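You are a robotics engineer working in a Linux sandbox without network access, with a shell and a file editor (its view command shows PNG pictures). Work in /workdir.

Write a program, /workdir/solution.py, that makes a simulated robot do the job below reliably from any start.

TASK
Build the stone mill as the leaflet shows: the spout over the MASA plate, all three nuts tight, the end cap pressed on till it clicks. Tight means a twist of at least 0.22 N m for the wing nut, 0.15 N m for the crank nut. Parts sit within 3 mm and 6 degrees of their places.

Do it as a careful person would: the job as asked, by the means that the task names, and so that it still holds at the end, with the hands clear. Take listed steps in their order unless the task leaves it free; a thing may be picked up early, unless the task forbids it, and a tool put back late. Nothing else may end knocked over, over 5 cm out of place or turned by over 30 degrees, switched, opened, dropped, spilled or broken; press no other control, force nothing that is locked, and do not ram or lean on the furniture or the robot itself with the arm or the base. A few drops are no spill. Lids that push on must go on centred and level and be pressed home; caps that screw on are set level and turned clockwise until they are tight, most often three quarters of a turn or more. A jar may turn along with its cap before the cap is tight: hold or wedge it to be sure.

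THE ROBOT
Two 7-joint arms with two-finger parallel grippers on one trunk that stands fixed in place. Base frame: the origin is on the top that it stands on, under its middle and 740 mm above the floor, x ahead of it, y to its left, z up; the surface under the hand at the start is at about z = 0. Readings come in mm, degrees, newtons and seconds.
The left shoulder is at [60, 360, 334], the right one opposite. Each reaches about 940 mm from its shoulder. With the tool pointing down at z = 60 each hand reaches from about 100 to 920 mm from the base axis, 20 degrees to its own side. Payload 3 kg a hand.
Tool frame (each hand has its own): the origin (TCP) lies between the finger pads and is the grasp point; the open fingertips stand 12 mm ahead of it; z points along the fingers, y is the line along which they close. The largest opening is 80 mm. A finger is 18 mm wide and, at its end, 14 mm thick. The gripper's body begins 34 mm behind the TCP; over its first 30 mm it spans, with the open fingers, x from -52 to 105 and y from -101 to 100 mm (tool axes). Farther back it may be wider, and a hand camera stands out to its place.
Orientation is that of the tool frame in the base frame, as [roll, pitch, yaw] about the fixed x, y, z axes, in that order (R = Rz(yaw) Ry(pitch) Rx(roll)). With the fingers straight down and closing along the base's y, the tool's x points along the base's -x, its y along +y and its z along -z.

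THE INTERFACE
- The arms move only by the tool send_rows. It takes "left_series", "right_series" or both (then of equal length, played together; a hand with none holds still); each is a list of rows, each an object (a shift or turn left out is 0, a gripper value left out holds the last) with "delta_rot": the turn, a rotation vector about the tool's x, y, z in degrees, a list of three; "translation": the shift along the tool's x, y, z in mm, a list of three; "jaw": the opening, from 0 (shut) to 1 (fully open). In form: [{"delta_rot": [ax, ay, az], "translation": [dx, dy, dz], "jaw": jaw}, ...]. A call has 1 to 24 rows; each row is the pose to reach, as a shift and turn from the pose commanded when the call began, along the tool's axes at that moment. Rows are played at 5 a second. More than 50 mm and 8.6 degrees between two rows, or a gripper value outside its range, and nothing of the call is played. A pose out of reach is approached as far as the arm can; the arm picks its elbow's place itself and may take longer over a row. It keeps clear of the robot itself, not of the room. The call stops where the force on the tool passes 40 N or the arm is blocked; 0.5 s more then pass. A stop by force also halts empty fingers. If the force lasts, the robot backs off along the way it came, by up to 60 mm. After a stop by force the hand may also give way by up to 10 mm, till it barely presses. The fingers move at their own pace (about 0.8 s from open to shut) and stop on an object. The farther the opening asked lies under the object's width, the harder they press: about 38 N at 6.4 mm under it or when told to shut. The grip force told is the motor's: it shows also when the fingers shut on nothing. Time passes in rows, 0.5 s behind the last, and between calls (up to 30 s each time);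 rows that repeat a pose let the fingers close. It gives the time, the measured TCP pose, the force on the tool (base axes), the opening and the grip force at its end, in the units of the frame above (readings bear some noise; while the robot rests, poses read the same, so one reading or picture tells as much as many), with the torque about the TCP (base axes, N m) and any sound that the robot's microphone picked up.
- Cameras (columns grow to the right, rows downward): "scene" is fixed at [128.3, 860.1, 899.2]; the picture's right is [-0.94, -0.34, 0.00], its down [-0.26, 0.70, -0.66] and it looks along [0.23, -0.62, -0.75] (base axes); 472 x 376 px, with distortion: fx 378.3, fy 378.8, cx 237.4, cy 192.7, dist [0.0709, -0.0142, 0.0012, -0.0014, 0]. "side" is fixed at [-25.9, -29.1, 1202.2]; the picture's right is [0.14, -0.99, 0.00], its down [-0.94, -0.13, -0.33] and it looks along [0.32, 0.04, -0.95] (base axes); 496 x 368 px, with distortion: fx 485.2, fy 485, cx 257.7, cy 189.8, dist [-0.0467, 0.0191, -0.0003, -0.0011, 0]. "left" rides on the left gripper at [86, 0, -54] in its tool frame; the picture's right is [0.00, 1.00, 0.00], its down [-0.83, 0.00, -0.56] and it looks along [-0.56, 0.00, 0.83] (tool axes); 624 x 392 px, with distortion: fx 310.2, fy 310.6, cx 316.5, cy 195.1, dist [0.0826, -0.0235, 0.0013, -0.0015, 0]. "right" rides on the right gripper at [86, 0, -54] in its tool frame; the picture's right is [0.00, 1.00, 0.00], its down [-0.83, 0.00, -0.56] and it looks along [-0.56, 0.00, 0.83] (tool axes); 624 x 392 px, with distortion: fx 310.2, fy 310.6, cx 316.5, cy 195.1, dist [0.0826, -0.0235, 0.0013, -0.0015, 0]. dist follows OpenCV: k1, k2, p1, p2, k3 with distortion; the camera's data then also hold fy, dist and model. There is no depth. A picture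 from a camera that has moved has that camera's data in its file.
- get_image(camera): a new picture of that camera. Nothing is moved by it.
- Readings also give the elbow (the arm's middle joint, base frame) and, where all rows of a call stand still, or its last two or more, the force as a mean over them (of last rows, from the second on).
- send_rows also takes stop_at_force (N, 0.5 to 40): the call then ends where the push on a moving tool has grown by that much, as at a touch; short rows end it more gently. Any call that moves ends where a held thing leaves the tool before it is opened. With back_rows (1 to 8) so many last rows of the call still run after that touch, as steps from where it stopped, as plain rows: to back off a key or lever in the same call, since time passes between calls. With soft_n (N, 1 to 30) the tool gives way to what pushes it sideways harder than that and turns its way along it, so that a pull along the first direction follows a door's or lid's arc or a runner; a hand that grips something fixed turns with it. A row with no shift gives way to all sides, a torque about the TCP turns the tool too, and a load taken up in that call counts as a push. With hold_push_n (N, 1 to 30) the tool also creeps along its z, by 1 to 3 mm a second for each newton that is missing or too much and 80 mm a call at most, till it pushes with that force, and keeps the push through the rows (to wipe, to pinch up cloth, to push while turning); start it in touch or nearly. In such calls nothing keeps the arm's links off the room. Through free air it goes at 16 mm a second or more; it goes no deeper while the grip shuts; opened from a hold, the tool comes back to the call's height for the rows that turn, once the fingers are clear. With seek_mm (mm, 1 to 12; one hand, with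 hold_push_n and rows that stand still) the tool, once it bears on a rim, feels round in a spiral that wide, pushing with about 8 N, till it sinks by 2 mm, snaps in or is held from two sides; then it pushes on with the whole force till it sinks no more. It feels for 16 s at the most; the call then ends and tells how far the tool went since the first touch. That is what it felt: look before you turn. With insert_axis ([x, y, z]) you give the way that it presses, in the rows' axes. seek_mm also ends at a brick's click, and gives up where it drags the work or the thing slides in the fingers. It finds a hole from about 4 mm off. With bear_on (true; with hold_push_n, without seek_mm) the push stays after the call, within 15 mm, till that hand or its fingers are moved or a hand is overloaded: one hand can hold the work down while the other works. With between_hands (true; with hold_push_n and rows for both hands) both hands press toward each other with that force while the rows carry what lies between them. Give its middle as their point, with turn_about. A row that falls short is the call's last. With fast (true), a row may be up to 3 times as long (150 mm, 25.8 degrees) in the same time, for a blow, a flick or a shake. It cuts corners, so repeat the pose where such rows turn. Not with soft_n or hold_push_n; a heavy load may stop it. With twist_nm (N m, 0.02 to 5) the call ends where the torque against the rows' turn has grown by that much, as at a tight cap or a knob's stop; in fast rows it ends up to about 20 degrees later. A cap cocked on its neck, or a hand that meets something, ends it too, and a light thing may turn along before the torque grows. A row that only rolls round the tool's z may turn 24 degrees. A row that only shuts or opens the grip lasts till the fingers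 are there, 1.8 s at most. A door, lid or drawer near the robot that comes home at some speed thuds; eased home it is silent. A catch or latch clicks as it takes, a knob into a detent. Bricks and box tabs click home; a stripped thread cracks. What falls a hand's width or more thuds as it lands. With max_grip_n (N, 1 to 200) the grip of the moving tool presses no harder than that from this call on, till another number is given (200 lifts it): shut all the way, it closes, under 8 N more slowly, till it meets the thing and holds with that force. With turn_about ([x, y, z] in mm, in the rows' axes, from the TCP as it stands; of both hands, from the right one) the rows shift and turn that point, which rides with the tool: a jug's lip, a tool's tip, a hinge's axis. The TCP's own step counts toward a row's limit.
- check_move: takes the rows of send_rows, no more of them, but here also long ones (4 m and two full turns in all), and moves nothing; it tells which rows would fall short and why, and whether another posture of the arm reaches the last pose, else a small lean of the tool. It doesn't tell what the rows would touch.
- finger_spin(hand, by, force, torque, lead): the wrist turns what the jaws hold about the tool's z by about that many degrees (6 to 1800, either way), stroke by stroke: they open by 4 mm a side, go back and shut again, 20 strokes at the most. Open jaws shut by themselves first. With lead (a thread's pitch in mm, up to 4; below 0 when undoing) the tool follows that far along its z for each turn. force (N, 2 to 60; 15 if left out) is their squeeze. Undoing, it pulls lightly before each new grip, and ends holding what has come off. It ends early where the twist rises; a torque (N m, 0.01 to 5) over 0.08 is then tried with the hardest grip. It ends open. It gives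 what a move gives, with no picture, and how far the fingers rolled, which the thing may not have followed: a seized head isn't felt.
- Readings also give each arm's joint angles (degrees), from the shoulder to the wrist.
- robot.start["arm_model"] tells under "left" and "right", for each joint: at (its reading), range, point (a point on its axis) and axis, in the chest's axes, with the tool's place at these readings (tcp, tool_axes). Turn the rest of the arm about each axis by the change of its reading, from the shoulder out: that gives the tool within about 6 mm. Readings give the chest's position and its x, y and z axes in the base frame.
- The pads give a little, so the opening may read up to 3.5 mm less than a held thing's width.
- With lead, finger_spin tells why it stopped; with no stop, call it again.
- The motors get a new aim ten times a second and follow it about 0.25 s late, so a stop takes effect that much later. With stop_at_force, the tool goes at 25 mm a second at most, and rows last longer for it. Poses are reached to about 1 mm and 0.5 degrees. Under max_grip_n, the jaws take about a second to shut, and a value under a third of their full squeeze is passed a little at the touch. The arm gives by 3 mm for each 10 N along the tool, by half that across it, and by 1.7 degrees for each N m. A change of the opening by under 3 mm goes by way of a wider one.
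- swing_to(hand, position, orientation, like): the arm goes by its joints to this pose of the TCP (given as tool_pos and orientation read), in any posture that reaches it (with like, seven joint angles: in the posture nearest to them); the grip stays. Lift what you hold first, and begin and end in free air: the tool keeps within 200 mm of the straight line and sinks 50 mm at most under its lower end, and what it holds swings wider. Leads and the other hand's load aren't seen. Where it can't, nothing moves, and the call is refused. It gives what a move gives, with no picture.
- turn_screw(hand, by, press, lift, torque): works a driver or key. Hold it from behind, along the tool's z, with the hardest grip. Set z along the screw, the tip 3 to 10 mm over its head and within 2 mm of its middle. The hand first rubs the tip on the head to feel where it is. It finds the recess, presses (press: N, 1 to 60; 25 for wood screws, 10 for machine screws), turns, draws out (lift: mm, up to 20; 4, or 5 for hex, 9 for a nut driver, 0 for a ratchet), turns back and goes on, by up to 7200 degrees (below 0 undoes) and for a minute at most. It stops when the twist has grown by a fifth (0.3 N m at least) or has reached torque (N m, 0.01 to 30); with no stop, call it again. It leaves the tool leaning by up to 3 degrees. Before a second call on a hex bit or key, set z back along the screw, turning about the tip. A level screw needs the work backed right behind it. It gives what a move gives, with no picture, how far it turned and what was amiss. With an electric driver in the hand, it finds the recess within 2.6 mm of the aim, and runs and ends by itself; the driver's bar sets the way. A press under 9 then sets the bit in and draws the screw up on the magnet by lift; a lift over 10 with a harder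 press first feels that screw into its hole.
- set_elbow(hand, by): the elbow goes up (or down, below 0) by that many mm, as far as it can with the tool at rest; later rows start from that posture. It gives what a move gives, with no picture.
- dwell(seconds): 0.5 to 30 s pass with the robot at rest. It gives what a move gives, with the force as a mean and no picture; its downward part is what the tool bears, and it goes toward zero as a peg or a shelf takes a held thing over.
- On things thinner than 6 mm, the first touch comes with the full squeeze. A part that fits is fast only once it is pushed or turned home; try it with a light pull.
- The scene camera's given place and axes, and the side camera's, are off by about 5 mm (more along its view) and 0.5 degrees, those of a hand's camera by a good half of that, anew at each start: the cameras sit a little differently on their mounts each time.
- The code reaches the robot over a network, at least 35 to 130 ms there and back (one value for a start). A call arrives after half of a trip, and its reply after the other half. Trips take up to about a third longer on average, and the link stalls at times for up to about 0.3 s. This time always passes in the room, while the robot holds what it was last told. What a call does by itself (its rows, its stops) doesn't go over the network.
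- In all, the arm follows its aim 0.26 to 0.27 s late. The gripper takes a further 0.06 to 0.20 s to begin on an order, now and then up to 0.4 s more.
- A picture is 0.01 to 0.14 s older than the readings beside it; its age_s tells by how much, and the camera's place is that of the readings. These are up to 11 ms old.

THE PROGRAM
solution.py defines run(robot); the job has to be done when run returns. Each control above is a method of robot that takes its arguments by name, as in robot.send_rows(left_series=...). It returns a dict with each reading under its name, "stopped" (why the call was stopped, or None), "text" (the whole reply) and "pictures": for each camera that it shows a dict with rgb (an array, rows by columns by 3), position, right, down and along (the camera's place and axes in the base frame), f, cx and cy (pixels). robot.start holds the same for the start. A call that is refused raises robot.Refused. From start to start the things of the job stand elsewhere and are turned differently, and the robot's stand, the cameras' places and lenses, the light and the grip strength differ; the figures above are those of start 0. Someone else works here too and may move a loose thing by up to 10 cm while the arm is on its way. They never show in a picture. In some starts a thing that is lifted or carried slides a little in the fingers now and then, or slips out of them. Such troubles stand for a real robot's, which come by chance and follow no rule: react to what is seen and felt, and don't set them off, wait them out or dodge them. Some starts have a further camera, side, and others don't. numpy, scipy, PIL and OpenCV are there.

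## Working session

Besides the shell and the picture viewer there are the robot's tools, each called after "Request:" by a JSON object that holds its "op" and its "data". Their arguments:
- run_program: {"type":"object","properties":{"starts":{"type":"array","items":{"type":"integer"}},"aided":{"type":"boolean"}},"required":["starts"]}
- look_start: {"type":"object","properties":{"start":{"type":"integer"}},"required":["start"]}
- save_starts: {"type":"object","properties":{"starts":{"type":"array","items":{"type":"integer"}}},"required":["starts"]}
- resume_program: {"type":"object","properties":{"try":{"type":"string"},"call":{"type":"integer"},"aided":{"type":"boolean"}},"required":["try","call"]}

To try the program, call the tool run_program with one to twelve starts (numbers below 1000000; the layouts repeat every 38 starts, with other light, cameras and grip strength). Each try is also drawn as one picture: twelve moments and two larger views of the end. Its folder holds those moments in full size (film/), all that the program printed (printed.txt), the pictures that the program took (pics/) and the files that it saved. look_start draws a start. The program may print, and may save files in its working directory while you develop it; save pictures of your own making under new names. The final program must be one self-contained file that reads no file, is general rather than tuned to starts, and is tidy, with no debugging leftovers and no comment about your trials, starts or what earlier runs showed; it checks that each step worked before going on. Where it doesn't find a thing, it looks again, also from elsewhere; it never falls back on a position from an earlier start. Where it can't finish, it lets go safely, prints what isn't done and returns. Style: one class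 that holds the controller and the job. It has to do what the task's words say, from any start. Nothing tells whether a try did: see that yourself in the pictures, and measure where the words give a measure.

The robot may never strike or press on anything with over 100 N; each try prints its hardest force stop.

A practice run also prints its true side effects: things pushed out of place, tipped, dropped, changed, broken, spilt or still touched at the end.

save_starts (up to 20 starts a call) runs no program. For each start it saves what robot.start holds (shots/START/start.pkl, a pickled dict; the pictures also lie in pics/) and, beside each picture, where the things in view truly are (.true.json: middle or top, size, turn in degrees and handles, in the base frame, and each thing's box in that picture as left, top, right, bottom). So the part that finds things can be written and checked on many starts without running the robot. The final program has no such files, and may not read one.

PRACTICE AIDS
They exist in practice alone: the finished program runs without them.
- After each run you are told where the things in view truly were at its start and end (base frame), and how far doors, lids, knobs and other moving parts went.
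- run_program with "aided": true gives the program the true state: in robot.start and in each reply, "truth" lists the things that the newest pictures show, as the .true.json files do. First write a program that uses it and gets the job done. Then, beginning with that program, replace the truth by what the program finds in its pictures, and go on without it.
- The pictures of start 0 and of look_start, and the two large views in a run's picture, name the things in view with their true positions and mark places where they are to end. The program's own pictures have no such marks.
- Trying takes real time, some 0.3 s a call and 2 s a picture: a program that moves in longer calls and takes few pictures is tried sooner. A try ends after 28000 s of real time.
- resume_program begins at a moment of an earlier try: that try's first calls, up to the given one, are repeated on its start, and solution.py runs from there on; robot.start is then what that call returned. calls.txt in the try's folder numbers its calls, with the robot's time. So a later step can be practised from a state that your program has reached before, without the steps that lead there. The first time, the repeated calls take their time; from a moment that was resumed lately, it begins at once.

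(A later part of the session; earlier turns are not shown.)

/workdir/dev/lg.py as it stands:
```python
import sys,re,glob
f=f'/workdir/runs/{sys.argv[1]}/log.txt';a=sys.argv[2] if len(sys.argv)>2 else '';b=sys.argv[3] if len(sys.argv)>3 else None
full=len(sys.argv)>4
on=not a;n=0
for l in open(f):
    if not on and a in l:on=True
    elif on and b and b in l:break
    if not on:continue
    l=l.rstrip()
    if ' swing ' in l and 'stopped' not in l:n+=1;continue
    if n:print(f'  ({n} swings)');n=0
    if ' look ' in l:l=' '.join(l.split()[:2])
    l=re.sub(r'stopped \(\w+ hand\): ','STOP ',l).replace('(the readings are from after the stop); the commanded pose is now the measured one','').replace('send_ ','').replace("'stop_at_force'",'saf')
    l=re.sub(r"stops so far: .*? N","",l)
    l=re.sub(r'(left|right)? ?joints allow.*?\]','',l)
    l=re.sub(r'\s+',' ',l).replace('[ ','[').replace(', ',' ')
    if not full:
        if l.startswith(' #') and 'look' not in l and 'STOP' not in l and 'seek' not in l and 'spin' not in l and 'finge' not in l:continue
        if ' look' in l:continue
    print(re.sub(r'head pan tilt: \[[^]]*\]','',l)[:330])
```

```bash
cd /workdir; python3 dev/lg.py 025_start1 "PART crank nut" | grep -v "drift\|swings\|STOP" | cut -c1-230 | grep -v "stroke 112.0 11[12]" | cut -c1-220 | head -90
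```

```text
PART crank nut
 plan crank nut left True 1.69 [0.0 0.0 17.0 -0.0 -0.0 -165.0]
 confirm [-0.36 0.41 0.0 -0.0 0.0 0.01] 0.6
 confirm [0.39 0.08 0.73 -0.0 0.0 -0.0] 0.42
 grasp [0.45 0.44 0.63 0.03 -0.03 -0.22] 0.47 25.4
 slid [0.03 -0.05 0.04 0.02 0.03 -0.0] 0.52 0.52 0.47
 mate [0.24 0.05 163.71 3.61 -2.82 99.66] 0.27
 TRUE crank nut: true-bel[-1.5 -0.1 -1.2] @[0. 1.6 216. ] yaw86/85.2 tilt0/0.1 z[208.0 224.0] | crank: true-bel[-0. -1. 0.] @[7. -40.4 198. ] yaw-80/99.7 tilt4/4.0 z[157.0 239.0]
 slid [0.0 -0.05 0.02 0.02 0.02 -0.0] 0.53 0.53 0.47
 mate [0.26 0.0 163.73 3.62 -2.81 99.49] 0.35
 TRUE crank nut: true-bel[-0.2 -0.4 -0.9] @[-1. 0.6 210. ] yaw85/84.7 tilt1/0.4 z[202.0 218.0] | crank: true-bel[0.1 -1. -0. ] @[7. -40.4 198. ] yaw-80/99.5 tilt4/4.0 z[157.0 239.0]
 felt 0 6.94 [0.0 0.0 0.0] [0.3 0.2 1.6]
 felt 1 4.24 [0.0 0.0 0.0] [0.5 1.4 -1.2]
 felt 0 0.84 [0.0 0.0 0.0] [0.4 -1.2 2.4]
 seated at [0.19 -0.26 189.04 0.08 -0.12 84.74]
 stroke 80.0 79.7 0.15 [0.18 -0.23 188.84] [0.1 0.1 0.01] [-0.2 0.7 0.9] 25.4 None
CHECKPOINT trouble1 567
 TROUBLE the crank nut would not get tight
 crank [0.0 -0.0 163.7 0.13 0.11 96.45] 99.49 96.41 0.4 [0.05 0.01 0.05 0.02 0.01 0.04 0.08 0.09 0.08 0.18 0.09 0.38 0.4 0.37 0.12 0.11 0.1 0.07 0.02 0.03 0.03 0.06 0.04 0.02 0.06 0.02 0.03 0.04 0.04 0.07 0.05 0.13 0.14 
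 TRUE crank: true-bel[-0.3 -4.1 -2.7] @[4. -41.4 198. ] yaw-84/96.4 tilt4/0.2 z[157.0 239.0] | crank nut: true-bel[0.8 -1.2 -0.8] @[1. -1.4 196. ] yaw7/5.0 tilt1/0.1 z[188.0 205.0]
 confirm [-0.38 -2.54 0.01 0.0 -0.0 -0.0] 0.0
 confirm [-0.23 -2.34 -0.41 0.0 -0.0 0.0] 0.55
 stroke 108.0 108.3 0.15 [0.08 -2.56 187.93] [0.05 0.12 0.0] [-1.7 0.4 3.4] 25.5 None
 stroke 108.0 108.4 0.15 [-0.04 -2.55 187.23] [0.04 0.1 0.01] [-2.3 0.2 4.6] 24.8 None
 stroke 108.0 108.2 0.15 [-0.16 -2.5 186.83] [0.12 0.11 -0.02] [-2.5 0.9 3.6] 25.3 None
 stroke 108.0 108.0 0.15 [-0.18 -2.51 186.73] [0.03 0.12 0.03] [-0.3 -0.1 2.9] 25.1 None
 stroke 108.0 108.1 0.15 [-0.21 -2.54 186.63] [0.07 0.11 -0.02] [-0.7 -0.6 2.8] 24.9 None
 stroke 108.0 108.5 0.15 [-0.4 -2.51 186.43] [0.1 0.21 -0.03] [-3.7 0.5 3.0] 25.5 None
 stroke 108.0 108.5 0.15 [-0.47 -2.5 185.73] [0.12 0.21 0.03] [-1.5 0.3 2.7] 24.6 None
 stroke 108.0 107.9 0.15 [-0.53 -2.4 185.23] [0.03 0.06 0.02] [-1.2 2.0 2.5] 25.4 None
 stroke 108.0 108.5 0.15 [-0.57 -2.25 184.73] [-0.03 0.04 0.01] [-0.8 3.0 2.4] 25.1 None
 stroke 108.0 108.1 0.15 [-0.54 -2.11 184.43] [0.04 0.01 0.0] [0.6 2.7 2.4] 25.1 None
 stroke 108.0 108.4 0.15 [-0.52 -2.04 183.93] [0.13 0.01 0.05] [0.5 1.4 0.9] 25.7 None
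 stroke 108.0 108.2 0.15 [-0.62 -1.98 183.43] [0.04 0.07 -0.01] [-2.0 1.3 4.0] 24.8 None
 stroke 108.0 108.0 0.15 [-0.73 -1.96 182.93] [0.07 0.08 0.02] [-2.2 0.4 3.0] 25.3 None
 stroke 108.0 108.2 0.15 [-0.77 -1.96 182.33] [-0.03 0.08 0.0] [-0.9 -0.1 2.5] 25.2 None
 stroke 108.0 108.3 0.15 [-0.75 -1.95 181.73] [-0.02 -0.05 0.01] [0.5 0.2 2.3] 25.1 None
 stroke 108.0 108.4 0.15 [-0.75 -1.97 181.33] [-0.01 0.04 0.02] [-0.1 -0.4 3.8] 25.6 None
 stroke 108.0 108.3 0.15 [-0.85 -1.95 181.03] [-0.03 0.12 0.0] [-2.0 0.5 3.5] 24.8 None
 stroke 108.0 108.0 0.15 [-0.88 -1.97 180.53] [0.11 0.09 -0.03] [-0.6 -0.4 4.1] 25.4 None
 stroke 108.0 108.3 0.15 [-0.92 -1.97 180.13] [-0.02 0.04 -0.02] [-0.7 -0.1 3.1] 25.3 None
 stroke 108.0 57.3 0.15 [-0.95 -1.94 179.93] [-0.01 0.06 0.02] [-0.7 0.6 1.2] 25.2 stopped in row 4 (right hand): the torque grew by
 TRUE crank: true-bel[-4.3 -1.1 -0.7] @[0. -38.4 200. ] yaw-89/96.4 tilt1/0.2 z[163.0 238.0] | crank nut: true-bel[1. 0.6 2.1] @[0. -1.4 190. ] yaw58/51.1 tilt1/0.1 z[182.0 199.0]
EXP 0
 torque 0.0 0.0 0.11 [0.03 -0.05 0.11] [-0.4 0.0 0.3] None
 TRUE crank: true-bel[-25.3 6.9 -0.7] @[-21. -30.4 200. ] yaw-124/96.4 tilt0/0.2 z[163.0 238.0] | crank nut: true-bel[1. 1.6 2.1] @[0. -0.4 190. ] yaw21/51.1 tilt0/0.1 z[182.0 199.0]
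EXP 12
 torque 5.17 11.31 0.13 [0.0 -0.02 0.13] [5.9 -0.4 0.3] None
 TRUE crank: true-bel[-34.3 12.9 -0.7] @[-30. -24.4 200. ] yaw-142/96.4 tilt1/0.2 z[163.0 238.0] | crank nut: true-bel[-0. 0.6 3.1] @[-1. -1.4 191. ] yaw3/51.1 tilt1/0.1 z[182.0 199.0]
EXP 20
 torque 8.27 17.01 0.22 [-0.14 -0.13 0.22] [15.9 -19.3 5.8] None
 TRUE crank: true-bel[-43.3 28.9 -0.7] @[-39. -8.4 200. ] yaw-166/96.4 tilt1/0.2 z[162.0 238.0] | crank nut: true-bel[-2. 2.6 3.1] @[-3. 0.6 191. ] yaw-23/51.1 tilt1/0.1 z[182.0 199.0]
EXP 20
 torque 4.91 19.25 0.12 [-0.25 -0.04 0.12] [2.1 -11.0 2.8] None
 TRUE crank: true-bel[-44.3 41.9 -0.7] @[-40. 4.6 200. ] yaw174/96.4 tilt1/0.2 z[162.0 238.0] | crank nut: true-bel[-2. 2.6 3.1] @[-3. 0.6 191. ] yaw-44/51.1 tilt1/0.1 z[182.0 199.0]
EXP 28
 torque 9.48 32.83 -0.01 [-0.03 0.02 -0.01] [-0.1 -3.6 1.3] stopped in row 2 (right hand): the force on the tool passed its limit at 46 N 
 TRUE crank: true-bel[-40.3 41.9 0.3] @[-36. 4.6 201. ] yaw174/96.4 tilt0/0.2 z[163.0 238.0] | crank nut: true-bel[2. 2.6 2.1] @[1. 0.6 190. ] yaw-43/51.1 tilt0/0.1 z[182.0 199.0]
 ends at [-0.95 -1.94 179.93]
 nut lies at [-0.6 -0.64 181.82 0.1 -0.09 50.74] 0.47
 TRUE crank nut: true-bel[1. 2.6 0. ] @[0. 0.6 190. ] yaw-43/51.1 tilt0/0.1 z[182.0 199.0]
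CHECKPOINT crank nut 659
PART grip
 crank [0.04 0.01 163.66 0.03 -0.42 -5.54] 96.41 -5.58 0.64 [0.61 0.06 0.11 0.04 0.01 0.04 0.07 0.06 0.08 0.11 0.13 0.18 0.18 0.13 0.09 0.09 0.04 0.08 0.05 0.05 0.06 0.07 0.03 0.04 0.03 0.02 0.06 0.07 0.06 0.06 0.08 0.09
 TRUE crank: true-bel[0.6 0.9 -0.4] @[-37. 4.6 200. ] yaw175/-5.6 tilt0/0.4 z[163.0 238.0] | crank nut: true-bel[1. 2.6 0. ] @[0. 0.6 190. ] yaw-43/51.1 tilt0/0.1 z[182.0 199.0]
 plan grip left True 1.1 [0.0 0.0 42.35 -23.51 9.74 133.31]
 confirm [-0.94 0.16 0.0 -0.0 -0.0 -0.06] 0.4
 confirm [-0.2 -0.07 0.46 0.0 -0.0 -0.01] 0.38
 grasp [-1.01 -0.0 0.12 0.11 0.03 0.11] 0.43 24.5
 slid [-0.01 -0.0 0.01 -0.03 -0.01 -0.02] 0.44 0.44 0.43
 mate [0.18 -0.05 163.71 0.02 -0.23 -5.97] 0.48
 TRUE grip: true-bel[-0.7 0.5 -0.3] @[-75. 6.6 280. ] yaw160/159.3 tilt0/0.5 z[252.0 307.0] | crank: true-bel[0.3 0.7 -0.6] @[-37. 4.6 200. ] yaw175/-6.0 tilt0/0.2 z[163.0 238.0]
 slid [-0.02 -0.01 -0.0 -0.02 -0.02 -0.01] 0.44 0.44 0.43
 mate [0.35 -0.03 163.73 -0.02 0.12 -5.97] 0.62
 TRUE grip: true-bel[-0.6 0.4 -0.7] @[-77. 9.6 273. ] yaw160/159.3 tilt0/0.4 z[246.0 301.0] | crank: true-bel[-0.1 0.7 -0.8] @[-37. 4.6 200. ] yaw175/-6.0 tilt0/0.1 z[163.0 238.0]
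 felt 0 31.0 [0.0 0.0 0.0] [0.0 0.5 0.1]
 felt 0 -0.5 [0.0 0.0 0.0] [0.7 -0.1 1.1]
 felt 0 -1.5 [0.0 0.0 0.0] [-2.1 0.2 6.4]
 seated at [-74.93 8.01 172.09 0.06 -0.05 158.92]
 mate [0.32 0.12 163.68 -0.02 -0.06 -5.67] 0.51
 TRUE crank: true-bel[-0.9 0.7 -0.6] @[-38. 4.6 200. ] yaw175/-5.7 tilt1/0.1 z[163.0 238.0]
 lies at [-75.42 8.37 173.03 -0.66 0.58 159.34] [0.83 -0.53 -0.27 0.31 0.47 0.02] 0.66
 TRUE grip: true-bel[-0.4 -0.1 -1.5] @[-76. 8.6 199. ] yaw159/159.3 tilt1/0.6 z[172.0 227.0] | spindle: true-bel[-1.1 0.6 0.8] @[-1. 0.6 99. ] yaw85/9.9 tilt1/0.0 z[4.0 195.0]
CHECKPOINT grip 686
PART end cap
 crank [-0.0 0.0 163.71 0.02 -0.31 -7.06] -5.71 -7.1 0.29 [0.29 0.09 0.1 0.03 0.05 0.03 0.05 0.05 0.08 0.1 0.1 0.18 0.18 0.07 0.09 0.07 0.09 0.06 0.05 0.03 0.04 0.03 0.09 0.03 0.04 0.04 0.04 0.06 0.03 0.04 0.08 0.08 0.05
 TRUE crank: true-bel[-0.6 -0. -0.5] @[-38. 4.6 200. ] yaw175/-7.1 tilt1/0.3 z[163.0 238.0] | crank nut: true-bel[-0. 3.6 0. ] @[-1. 1.6 190. ] yaw-43/51.1 tilt1/0.1 z[182.0 199.0]
 plan end cap right True 1.61 [0.0 0.0 14.0 -0.0 -0.0 -105.0]
CHECKPOINT trouble2 691
 TROUBLE there is no free way for the right arm
```

```bash
cd /workdir; python3 dev/lg.py 025_start1 "seated at" "TROUBLE" | grep -v "drift\|swings\|STOP" | cut -c1-120 | awk 'NR<12 || NR%6==0'; python3 dev/lg.py 025_start1 "no free way" "" full | grep -v "drift" | cut -c1-210 | tail -n 42
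```

```text
 seated at [0.19 -0.26 189.04 0.08 -0.12 84.74]
 stroke 80.0 79.7 0.15 [0.18 -0.23 188.84] [0.1 0.1 0.01] [-0.2 0.7 0.9] 25.4 None
CHECKPOINT trouble1 567
#694 look
 crank [0.01 0.01 163.7 -0.02 0.13 -6.69] -7.1 -6.72 0.36 [0.35 0.09 0.1 0.08 0.02 0.03 0.07 0.02 0.08 0.12 0.12 0.11 0.08 0.11 0.1 0.05 0.04 0.05 0.02 0.01 0.09 0.08 0.1 0.1 0.07 0.05 0.04 0.02 0.05 0.04 0.04 
 TRUE crank: true-bel[-0.8 0.2 -0.8] @[-38. 4.6 200. ] yaw175/-6.7 tilt1/0.1 z[163.0 238.0] | crank nut: true-bel[-0. 3.6 0. ] @[-1. 1.6 190. ] yaw-43/51.1 tilt1/0.1 z[182.0 199.0]
 plan end cap right True 1.69 [0.0 0.0 14.0 0.0 -0.0 165.0]
 #695 1444.3 r n1 [0. 0. 0.][0. 0. 0.] -> [262.4 -793.4 468.1] [-179.9 -0.1 85.0] F[0.1 -0.3 -0.5] M[-0.01 0.0 -0.02] o30.0 g0.0 
  (7 swings)
#703 look
 confirm [0.94 0.53 -0.0 -0.0 0.0 0.21] 0.55
 #704 1475.0 r n12 [0.1 0.3 52.6][0.1 -0. -0.1] {saf: 6} -> [187.8 198.4 21.7] [-179.8 0.0 167.8] F[0.3 0.0 0.8] M[0.01 -0.01 -0.03] o30.0 g0.1 
#705 look
 confirm [-0.2 -0.13 -0.42 0.0 0.0 0.0] 0.46
 #706 1477.0 r n4 [-0.3 0.2 7.7][-0.1 0.1 -0. ] {saf: 5} -> [187.8 197.8 13.6] [-179.8 0.0 167.8] F[0.9 -0.9 0.4] M[0.04 0.02 0.0] o30.0 g0.0 
 #707 1478.1 r n1 [0. 0. 0.][0. 0. 0.] -> [187.8 197.7 13.5] [-179.7 0.0 168.3] F[-0.3 -0.3 1.0] M[0.0 0.01 -0.01] o17.9 g23.7 
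#708 look
 grasp [-0.88 -0.07 -0.17 -0.23 0.07 0.15] 0.64 17.9
 #709 1480.2 r n6 [-0. 0.1 -60. ][-0. -0. 0.] -> [189.3 197.4 73.8] [-179.8 0.0 168.4] F[0.2 -0.4 -0.4] M[-0.02 0.03 0.03] o17.9 g23.8 
  (6 swings)
#716 look
 slid [-0.02 -0.01 -0.09 0.01 -0.04 0.0] 0.61 0.61 0.64
 mate [-0.02 0.04 163.7 0.06 -0.01 -5.66] 0.63
 TRUE end cap: true-bel[-0.3 0.9 -0.1] @[-76. 9.6 262. ] yaw-22/-22.1 tilt0/0.4 z[254.0 270.0] | crank: true-bel[-0.6 0.9 -0.7] @[-38. 4.6 200. ] yaw175/-5.7 tilt1/0.1 z[163.0 238.0]
 #717 1495.0 r n1 [0.9 0.9 6.4][0.3 -0. -1.2] -> [260.3 37.0 260.9] [-179.7 0.2 -35.6] F[-0.6 0.1 0.7] M[0.03 -0.01 0.0] o17.9 g24.1 
#718 look
 slid [0.02 -0.01 -0.02 0.01 -0.03 0.0] 0.63 0.63 0.64
 mate [-0.02 0.09 163.71 0.13 -0.12 -5.68] 0.64
 TRUE end cap: true-bel[-0.8 1.2 0.1] @[-76. 8.6 255. ] yaw-21/-20.8 tilt0/0.2 z[247.0 263.0] | crank: true-bel[-0.6 0.8 -0.6] @[-38. 4.6 200. ] yaw175/-5.7 tilt1/0.2 z[163.0 238.0]
 #719 1497.0 r n1 [-0.1 0.2 6.9][0.1 0.1 -0. ] {saf: 8} -> [260.1 37.1 254.4] [-179.7 0.2 -35.6] F[0.7 0.5 -0.2] M[0.0 -0.03 0.02] o17.9 g23.9 
 #720 1500.0 r n12 [0. -0. 0.][0. 0. 0.] {'hold_push_n': 3 'insert_axis': [0.0010642088515189448 0.005353477631628647 0.9999851037574353]} -> [260.2 38.0 242.2] [-179.6 0.2 -35.6] F[-0.9 -1.2 4.1] M[-0.01 0.02 
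 felt 0 -1.35 [0.0 0.0 0.0] [-0.9 -1.2 4.5]
 #721 1501.3 r n3 [-0. -0. 0.][0. 0. 0.] {'hold_push_n': 3 'insert_axis': [0.0010642088515188997 0.005353477631628728 0.9999851037574345]} -> [259.8 37.1 242.3] [-179.6 0.2 -35.6] F[-0.4 0.8 3.4] M[0.02 0.01 0.
 felt 0 -1.25 [0.0 0.0 0.0] [-0.4 0.8 3.8]
 seated at [-75.66 7.54 228.31 0.29 -0.01 -20.76]
 #722 1503.6 r n9 [-0.3 0.2 8. ][0.1 -0.1 0.1] {saf: 12} -> [259.6 37.1 241.1] [-179.5 0.1 -35.6] F[0.4 -1.0 1.2] M[-0.04 -0.02 -0.01] o17.9 g24.4 stopped in row 9 (right hand): the force on the tool changed by
 sounds ['heard: snap']
 #723 1504.7 r n1 [0. 0. 0.][0. 0. 0.] -> [259.1 36.4 240.9] [-179.5 0.1 -35.6] F[-0.4 0.1 0.3] M[0.01 0.01 0.02] o30.3 g0.1 
 #724 1506.1 r n4 [-0. 0.6 -23.1][-0. 0. -0.] -> [260.4 36.3 264.7] [-179.4 0.1 -35.6] F[0.5 -0.5 0.1] M[0.03 -0.01 0.02] o30.3 g0.1 
#725 look
 mate [-0.07 0.14 163.73 0.14 -0.08 -5.62] 0.65
 TRUE crank: true-bel[-1.5 0.8 -0.7] @[-39. 4.6 200. ] yaw175/-5.7 tilt1/0.2 z[162.0 238.0]
 lies at [-75.5 7.09 228.21 0.19 -0.1 -20.61] [-0.08 -0.33 -0.42 0.05 -0.03 0.0] 0.75
 TRUE end cap: true-bel[-1.5 1.5 -0.2] @[-77. 8.6 236. ] yaw-21/-20.7 tilt1/0.2 z[227.0 244.0] | spindle: true-bel[-1.1 1.6 0.8] @[-1. 1.6 99. ] yaw85/9.9 tilt1/0.0 z[4.0 195.0]
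CHECKPOINT end cap 725
```

```bash
cd /workdir && ls && wc -l src/*.py && ls dev runs | head -120
```

```text
dev
pics
runs
shots
solution.py
src
start0
v
   145 src/a_geom.py
    54 src/b_parts.py
   159 src/c_arm.py
   285 src/d_vision.py
   198 src/e_find.py
   105 src/f_kinds.py
   332 src/m_motion.py
   244 src/n_see.py
   171 src/o_plan.py
    42 src/p_steps.py
   439 src/q_work.py
  2174 total
dev:
__pycache__
_h.py
ba.py
build.py
cal.pkl
cam.py
dv.py
ex.py
h1.py
h10.py
h11.py
h12.py
h2.py
h3.py
h4.py
h5.py
h6.py
h7.py
h8.py
h9.py
hook_base.py
lay.py
lg.py
likeerr.py
map.py
meas.py
mill.py
mill_old.py
mk.sh
mont.py
ov.py
p0.txt
p1.txt
pf.py
pk.py
rings.py
sub.py
t1.py
t10.py
t11.py
t12.py
t13.py
t14.py
t15.py
t15.sh
t16.py
t17.py
t18.py
t19.py
t2.py
t20.py
t21.py
t22.py
t23.py
t24.py
t25.py
t26.py
t27.py
t28.py
t29.py
t3.py
t30.py
t31.py
t31b.py
t32.py
t33.py
t34.py
t35.py
t36.py
t37.py
t38.py
t39.py
t4.py
t5.py
t6.py
t7.py
t8.py
t9.py
undef.py
worlds.pkl

runs:
003_start0
004_start0
005_start0
006_start0
007_start0
007_start13
008_start1
008_start10
008_start15
008_start19
008_start26
008_start3
008_start31
008_start37
008_start5
008_start6
008_start7
008_start8
009_start0
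009_start1
009_start12
009_start16
009_start17
009_start2
009_start4
009_start9
010_start0
011_start0
012_start1
012_start4
013_start1
013_start4
014_start1
015_start1
016_start1
016_start10
016_start26
```

```bash
cd /workdir && cat src/a_geom.py src/b_parts.py src/c_arm.py
```

```text
"""Builds the stone mill of the leaflet with two arms and their hand cameras.

Lengths are in mm, angles in degrees, poses are 4x4 matrices in the base frame.
A part's own frame has z along its hole and its origin in its underside.
"""
from itertools import product
from types import SimpleNamespace as Record

import cv2
import numpy as np
from scipy import ndimage
from scipy.sparse.csgraph import dijkstra
from scipy.spatial.transform import Rotation

inv, norm = np.linalg.inv, np.linalg.norm


# ---------------------------------------------------------------- poses

def shift(x=0.0, y=0.0, z=0.0):
    pose = np.eye(4)
    pose[:3, 3] = x, y, z
    return pose


def turn(x=0.0, y=0.0, z=0.0):
    """The pose turned by a rotation vector."""
    pose = np.eye(4)
    pose[:3, :3] = Rotation.from_rotvec([x, y, z], degrees=True).as_matrix()
    return pose


def twist(six):
    return shift(*six[:3]) @ turn(*six[3:6])


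def untwist(pose):
    return np.r_[pose[:3, 3], Rotation.from_matrix(pose[:3, :3]).as_rotvec(degrees=True)]


def apply(pose, points):
    return np.asarray(points, float) @ pose[:3, :3].T + pose[:3, 3]


def unit(vectors):
    return vectors / np.maximum(norm(vectors, axis=-1, keepdims=True), 1e-9)


def yaw_of(pose):
    return np.degrees(np.arctan2(pose[1, 0], pose[0, 0]))


def tilt_of(pose):
    return np.degrees(np.arccos(np.clip(pose[2, 2], -1, 1)))


def wrap(angle, period=360.0):
    return (angle + period / 2) % period - period / 2


def raised(pose, height):
    return shift(z=height) @ pose


def between(start, end, share):
    return start @ twist(share * untwist(inv(start) @ end))


DOWN = turn(y=180)
MOUNT = shift(86, 0, -54) @ turn(z=90) @ turn(x=-34.23)


# ---------------------------------------------------------------- solids

def loft(sections, y=0.0, hole=False):
    """A solid through sections (z, x of the middle, half length, half width, radius)."""
    return Record(sections=np.array(sections, float), y=y, hole=hole)


def lathe(profile, x=0.0, y=0.0, hole=False):
    """A round solid through (z, radius) pairs."""
    return loft([(z, x, 0, 0, r) for z, r in profile], y, hole)


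def square(profile, hole=False):
    """A square solid through (z, half side) pairs."""
    return loft([(z, 0, h, h, 0) for z, h in profile], 0.0, hole)


def block(xs, ys, zs, hole=False):
    section = (np.mean(xs), np.ptp(xs) / 2, np.ptp(ys) / 2, 0)
    return loft([(z, *section) for z in zs], np.mean(ys), hole)


def solid(*lofts):
    """A shape made by adding and cutting away the lofts in turn."""
    corners = []
    for piece in lofts:
        z, x, hx, hy, r = piece.sections.T
        if not piece.hole:
            corners += [(min(x - hx - r), piece.y - max(hy + r), z[0]),
                        (max(x + hx + r), piece.y + max(hy + r), z[-1])]
    low, high = np.min(corners, 0), np.max(corners, 0)
    return Record(lofts=lofts, low=low, high=high, middle=(low + high) / 2, edges=None)


def loft_distance(piece, points):
    zs, xs, hxs, hys, rs = piece.sections.T
    z = points[..., 2]
    a = np.abs(points[..., 0] - np.interp(z, zs, xs)) - np.interp(z, zs, hxs)
    b = np.abs(points[..., 1] - piece.y) - np.interp(z, zs, hys)
    side = (np.hypot(np.maximum(a, 0), np.maximum(b, 0)) + np.minimum(np.maximum(a, b), 0)
            - np.interp(z, zs, rs))
    slopes = (np.abs(np.diff(hxs + rs)) + np.abs(np.diff(xs))) / np.diff(zs)
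    if slopes.any():
        segment = np.clip(np.searchsorted(zs, z) - 1, 0, len(slopes) - 1)
        side = side / np.hypot(1, np.minimum(slopes, 1.5))[segment]
    ends = np.maximum(zs[0] - z, z - zs[-1])
    return np.hypot(np.maximum(side, 0), np.maximum(ends, 0)) + np.minimum(np.maximum(side, ends), 0)


def distance(shape, points):
    """Signed distance of points, given in the shape's frame, from its surface."""
    result = np.inf
    for piece in shape.lofts:
        gap = loft_distance(piece, points)
        result = np.maximum(result, -gap) if piece.hole else np.minimum(result, gap)
    return result


def body_distance(bodies, points, reach):
    """Distance of points from the nearest (shape, pose); exact only up to reach."""
    result = np.full(points.shape[:-1], 1e3)
    for shape, pose in bodies:
        local = (points - pose[:3, 3]) @ pose[:3, :3]
        near = np.maximum(shape.low - local, local - shape.high).max(-1) < reach
        if near.any():
            result[near] = np.minimum(result[near], distance(shape, local[near]))
    return result


def row_of_balls(start, end, radius, spacing=None):
    start, end = np.array(start, float), np.array(end, float)
    count = int(np.ceil(norm(end - start) / (spacing or radius))) + 1
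    return np.c_[np.linspace(start, end, count), np.full(count, radius)]


# ---------------------------------------------------------------- the parts

def bore(profile, make=lathe, through=True):
    """A hole that opens upward and, if through, downward too."""
    (low, first), (high, last) = profile[0], profile[-1]
    return make([(low - 20, first)] * through + list(profile) + [(high + 20, last)], hole=True)


def post(y):
    return [lathe([(18, 15.7), (21.5, 15.7), (29, 9), (133, 8.7), (136.4, 10.8), (140, 10.8)], y=y),
            lathe([(140, 3.9), (164, 3.9), (165, 3.1)], y=y)]


def wing(side):
    return loft([(3.2, side * 7.5, 1.5, 2, 0), (11.3, side * 11.5, 5.5, 2, 0), (14.8, side * 13, 5, 2, 0),
                 (20.7, side * 15.3, 2.5, 2, 0)])


POST_Y = 112
BASE = solid(block((-85, 85), (-135, 135), (0, 18)), square([(18, 16), (31, 16)]), square([(31, 14.8), (34, 14.8)]),
             *post(POST_Y), *post(-POST_Y), bore([(4, 6.35), (31, 6.35)], through=False), bore([(31, 7.4), (34, 7.4)], through=False),
             *[lathe([(18, 5.5), (19, 5.3)], x, y) for x, y in product((-68, 68), (-118, 118))])
TROUGH = solid(lathe([(0, 79.6), (24, 79.6)]), block((-108, -70), (-21, 21), (0, 24)),
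               bore([(3.5, 76.6), (24, 76.6)], through=False), block((-130, -60), (-18, 18), (3.5, 24, 44), hole=True),
               bore([(0, 16.5), (3.5, 16.5)], square))
BED = solid(lathe([(0, 55.1), (30.2, 55.1)]), bore([(0, 16.7), (30.2, 16.7)], square))
SPINDLE = solid(lathe([(0, 4.5), (2.5, 6), (49, 6)]), square([(49, 6), (122, 6), (124, 5)]), lathe([(124, 6), (162, 6)]),
                square([(162, 4.2), (178, 4.2)]), lathe([(178, 3), (190, 3)]))
RUNNER = solid(lathe([(0, 55), (22.7, 55), (25.9, 49.1), (26.7, 26)]), lathe([(26, 25.9), (42.4, 25.9), (43.6, 24)]),
               bore([(0, 21), (43.6, 21)]), block((-21.5, 21.5), (-4.9, 4.9), (2, 13.9)), square([(2, 10.3), (14, 10.3)]),
               bore([(2, 7.1), (14, 7.1)], square))
WORM = solid(lathe([(0, 12.2), (45, 12.2)]), lathe([(45, 11), (50, 11)]), bore([(0, 6.65), (50, 6.65)], square))
HOPPER = solid(lathe([(0, 29.5), (18.5, 29.5), (50, 58.9), (54, 58.9)]), bore([(0, 26.3), (18.5, 26.3), (50, 54.4), (54, 54.4)]))
BRIDGE = solid(block((-125.5, 125.5), (-13, 13), (0, 12)), lathe([(0, 21), (12, 21)]), bore([(0, 9.1), (12, 9.1)]),
               *[lathe([(z, 4.1) for z in (-20, 0, 12, 32)], x, hole=True) for x in (-POST_Y, POST_Y)])
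BUSH = solid(lathe([(0, 7.8), (2.5, 7.8)]), lathe([(2.5, 9), (13, 9)]), lathe([(13, 14), (22, 14)]), bore([(0, 6.2), (22, 6.2)]))
WING_NUT = solid(lathe([(0, 8.9), (12, 7.55)]), wing(1), wing(-1), bore([(0, 4.1), (12, 4.1)]))
CRANK_ARM = 75.5
CRANK = solid(lathe([(0, 12), (18, 12)]), block((-CRANK_ARM, 0), (-8, 8), (0, 9.3)),
              lathe([(0, 12), (9.3, 12)], -CRANK_ARM), lathe([(9.3, 3.75), (73.3, 3.75)], -CRANK_ARM),
              bore([(0, 4.5), (18, 4.5)], square))
CRANK_NUT = solid(lathe([(0, 8.5), (5.5, 8.5)]), lathe([(5.5, 13), (16, 13)]), bore([(0, 3), (16, 3)]))
GRIP = solid(lathe([(0, 10.5), (8, 12.6), (28, 13.8), (47, 12.3), (55.3, 10.5)]), bore([(0, 5), (55.3, 5)]))
CAP = solid(lathe([(0, 8.4), (1.2, 9.4), (13.6, 9.4), (15.8, 5.7)]))
LEAFLET = solid(block((-96, 96), (-210, 210), (0, 3)), loft([(0, -94, 2, 210, 0), (265, 56, 2, 210, 0)]),
                loft([(0, 0, 90, 140, 0), (200, 25, 5, 140, 0)]))
SPINDLE_FOOT, CRANK_FOOT = 4.0, 163.7
DROOP = 4.0
UNSEEN = solid(block((150, 900), (-1200, 1400), (0, 280)))
ORDER = ("trough", "bed stone", "spindle", "runner stone", "feed worm", "hopper", "bridge", "bush", "first wing nut",
         "second wing nut", "crank", "crank nut", "grip", "end cap")
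KEEP_FREE = solid(block((-150, 110), (-135, 135), (0, 50)))


# ---------------------------------------------------------------- the arms

def hand_balls():
    """Balls (x, y, z, radius) in the tool frame that fill the gripper without its fingers."""
    rows = [row_of_balls((x, -92, -39), (x, 92, -39), 5, 7) for x in (-14, 0, 14)]
    rows += [row_of_balls((0, -81, -56), (0, 81, -56), 21, 14),
             row_of_balls((0, -77, -78), (0, 77, -78), 25, 20),
             row_of_balls((0, -75, -104), (0, 75, -104), 28, 30),
             row_of_balls((0, 0, -95), (0, 0, -95), 33),
             row_of_balls((0, -76, -130), (0, 76, -130), 24, 40),
             row_of_balls((0, 0, -135), (0, 0, -245), 49, 22),
             row_of_balls((30, 0, -94), (76, 0, -75), 5, 6),
             row_of_balls((87, 0, -66), (87, 0, -66), 16)]
    rows += [row_of_balls((x, -10, z), (x, 10, z), 4, 7)
             for x, z in ((72, -66), (83, -60), (93, -53), (101, -67), (-47, -46), (-47, -58),
                          (-47, -68), (-47, -77), (-36, -46))]
    return np.vstack(rows)


def finger_balls():
    """Balls in the tool frame that fill both fingers when they are shut."""
    tip = [(x, y, z, 3) for x, y, z in product((-6, 0, 6), (3, 11), (TIP - 3, 3, -3))]
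    shank = [(x, y, z, 5.5) for x in (-4.5, 4.5) for y, z in ((13, -10), (17, -17), (20, -24), (20, -31))]
    return np.vstack([tip + shank, np.array(tip + shank) * (1, -1, 1, 1)])


TIP = 12.0
READY = (-15.0, 0.0, 115.0, 0.0, 80.0)
HAND_BALLS, FINGER_BALLS = hand_balls(), finger_balls()


def placed_fingers(poses, openings):
    spread = np.sign(FINGER_BALLS[:, 1:2]) * poses[:, None, :3, 1] * np.reshape(openings, (-1, 1, 1)) / 2
    return placed_balls(poses, FINGER_BALLS) + spread


def make_arm(model, chest):
    """The arm's chain and balls round its links, from the robot's own description."""
    points = apply(chest, model["point"])
    axes = unit(np.array(model["axis"]) @ chest[:3, :3].T)
    tool = np.eye(4)
    tool[:3, :3] = Rotation.from_matrix(np.array(model["tool_axes"]).T).as_matrix()
    tool[:3, 3] = model["tcp"]
    shoulder, upper, elbow, wrist = points[0], points[2], points[3], points[4]
    fore = axes[4] * np.sign(axes[4] @ (wrist - elbow))
    strap = -np.sign(shoulder[1]) * axes[5]
    links = [(1, row_of_balls(shoulder - 65 * axes[1], shoulder + 65 * axes[1], 66)),
             (1, row_of_balls(between_points(shoulder, upper, 0.3), upper, 64)),
             (3, row_of_balls(elbow - 55 * axes[3], elbow + 55 * axes[3], 62)),
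             (3, row_of_balls(wrist - 350 * fore, wrist - 200 * fore, 60, 50)),
             (4, row_of_balls(wrist - 160 * fore + 55 * strap, wrist - 50 * fore + 88 * strap, 44, 37)),
             (4, row_of_balls(wrist, wrist + 80 * strap, 56, 40))]
    limits = np.array(model["range"], float).T
    limits[1, 3] -= 2
    return Record(at=np.array(model["at"]), limits=limits, points=points, axes=axes,
                  cross=np.cross(np.eye(3), axes[:, None]), tool=chest @ tool, shoulder=shoulder,
                  side=np.sign(shoulder[1]), balls=np.vstack([b for _, b in links]),
                  ball_link=np.concatenate([[k] * len(b) for k, b in links]))


def between_points(start, end, share):
    return start + share * (end - start)


def link_motions(arm, joints):
    """How far each link has moved from its described place: (n, 7, 4, 4) for joints (n, 7)."""
    angle = np.radians(joints - arm.at)[..., None, None]
    rotation = np.eye(3) + np.sin(angle) * arm.cross + (1 - np.cos(angle)) * (arm.cross @ arm.cross)
    motions = np.tile(np.eye(4), (len(joints), 7, 1, 1))
    motions[..., :3, :3] = rotation
    motions[..., :3, 3] = arm.points - (rotation @ arm.points[..., None])[..., 0]
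    for k in range(1, 7):
        motions[:, k] = motions[:, k - 1] @ motions[:, k]
    return motions


def tool_poses(arm, joints):
    return link_motions(arm, np.atleast_2d(joints))[:, 6] @ arm.tool


def placed_balls(poses, balls):
    """Middles (n, m, 3) of balls that ride with each of the poses."""
    return balls[:, :3] @ poses[:, :3, :3].transpose(0, 2, 1) + poses[:, None, :3, 3]


def link_balls(arm, joints):
    motions = link_motions(arm, joints)[:, arm.ball_link]
    return (motions[..., :3, :3] @ arm.balls[:, :3, None])[..., 0] + motions[..., :3, 3]


def joint_room(arm, joints):
    return np.minimum(joints - arm.limits[0], arm.limits[1] - joints)


def solve_joints(arm, goals, seeds, rounds=25, comfort=0.0):
    """Joints near the seeds that reach the goal poses, and whether they do."""
    joints = np.array(seeds, float)
    for step in range(rounds + 1):
        motions = link_motions(arm, joints)
        tool = motions[:, 6] @ arm.tool
        twists = Rotation.from_matrix(goals[:, :3, :3] @ tool[:, :3, :3].transpose(0, 2, 1)).as_rotvec()
        error = np.c_[(goals[:, :3, 3] - tool[:, :3, 3]) / 300, twists]
        if step == rounds:
            return joints, norm(error, axis=1) < 0.003
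        axes = (motions[..., :3, :3] @ arm.axes[..., None])[..., 0]
        points = (motions[..., :3, :3] @ arm.points[..., None])[..., 0] + motions[..., :3, 3]
        rates = np.concatenate([np.cross(axes, tool[:, None, :3, 3] - points) / 300, axes], 2)
        jacobian = rates.transpose(0, 2, 1)
        push = np.radians(np.maximum(25 + arm.limits[0] - joints, 0) - np.maximum(25 + joints - arm.limits[1], 0))
        push *= comfort * (step < rounds - 4)
        error -= (jacobian @ push[..., None])[..., 0]
        damping = (1e-4 + 0.03 * (error ** 2).sum(1))[:, None, None] * np.eye(6)
        change = (rates @ np.linalg.solve(jacobian @ rates + damping, error[..., None]))[..., 0] + push
        change *= np.minimum(1, 0.5 / np.maximum(np.abs(change).max(1, keepdims=True), 1e-9))
        joints = np.clip(joints + np.degrees(change), arm.limits[0] + 2, arm.limits[1] - 2)


def posture_seeds(arm, goals):
    """First guesses (n, k, 7) of the joints for each goal, with the elbow and the wrist in several places."""
    wrist = goals[:, :3, 3] - 207 * goals[:, :3, 2] - arm.shoulder
    bearing = -arm.side * np.degrees(np.arctan2(wrist[:, 1], wrist[:, 0]))
    lean = np.interp(norm(wrist[:, :2], axis=1), (200, 450, 750), (-10, 10, 60))
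    bend = np.interp(norm(wrist, axis=1), (250, 500, 720), (165, 120, 50))
    seeds = []
    for swivel, roll, flex in ((0, 0, 60), (0, 70, 60), (0, -70, 60), (55, 0, 60), (-55, 0, 60), (55, 90, 60), (-55, -90, 60),
                               (-90, 70, 60), (90, -70, 60), (0, 140, 0), (0, -140, 0)):
        seed = np.c_[bearing - 0.7 * swivel, lean + 0.25 * abs(swivel) + (60 - flex) / 3, 0 * lean + swivel, bend,
                     np.tile((roll, flex, -45), (len(goals), 1))]
        rest = inv(tool_poses(arm, seed)) @ goals
        spin = np.degrees(np.arctan2(rest[:, 1, 0] - rest[:, 0, 1], rest[:, 0, 0] + rest[:, 1, 1]))
        seed[:, 6] += spin * np.sign(arm.axes[6] @ arm.tool[:3, 2])
        seeds.append(np.clip(seed, arm.limits[0] + 10, arm.limits[1] - 10))
    return np.stack(seeds, 1)


def posture_cost(arm, joints):
    """Low for a posture with a raised elbow and room at every joint."""
    cramped = (np.maximum(22 - joint_room(arm, joints), 0) ** 2).sum(-1) / 100
    return (cramped + (joints[..., 2] / 90) ** 2 + (joints[..., 4] / 110) ** 2
            + (np.maximum(45 - joints[..., 3], 0) / 12) ** 2 + (np.minimum(joints[..., 1], 0) / 60) ** 2)


HAND_HULL = np.vstack([row_of_balls((0, -70, -70), (0, 70, -70), 42, 35), row_of_balls((0, -35, -8), (0, 35, -8), 25, 35),
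                       row_of_balls((0, 0, -135), (0, 0, -245), 50, 55), row_of_balls((0, -70, -125), (0, 70, -125), 32, 140),
                       row_of_balls((87, 0, -66), (87, 0, -66), 22)])
POLE = solid(lathe([(0, 52), (85, 52)]), block((-115, 58), (-28, 28), (85, 118)),
             loft([(110, 0, 0, 0, 22), (850, -165, 0, 0, 22)]), block((-200, -70), (-70, 70), (830, 940)))
PEDESTAL = solid(lathe([(0, 76), (60, 70), (140, 58), (280, 58)]),
                 loft([(0, -70, 55, 65, 30), (90, -45, 35, 35, 30), (140, -10, 20, 20, 30)]))
PEDESTAL_GUARD = solid(lathe([(0, 106), (420, 106)]))
KEEP_OFF = 136.0


def ball_gaps(middles, radii, other_middles, other_radii):
    """The least gap between two sets of balls, for each of n placings."""
    apart = norm(middles[:, :, None] - other_middles[:, None], axis=-1)
    return (apart - radii[:, None] - other_radii).min((1, 2))
```

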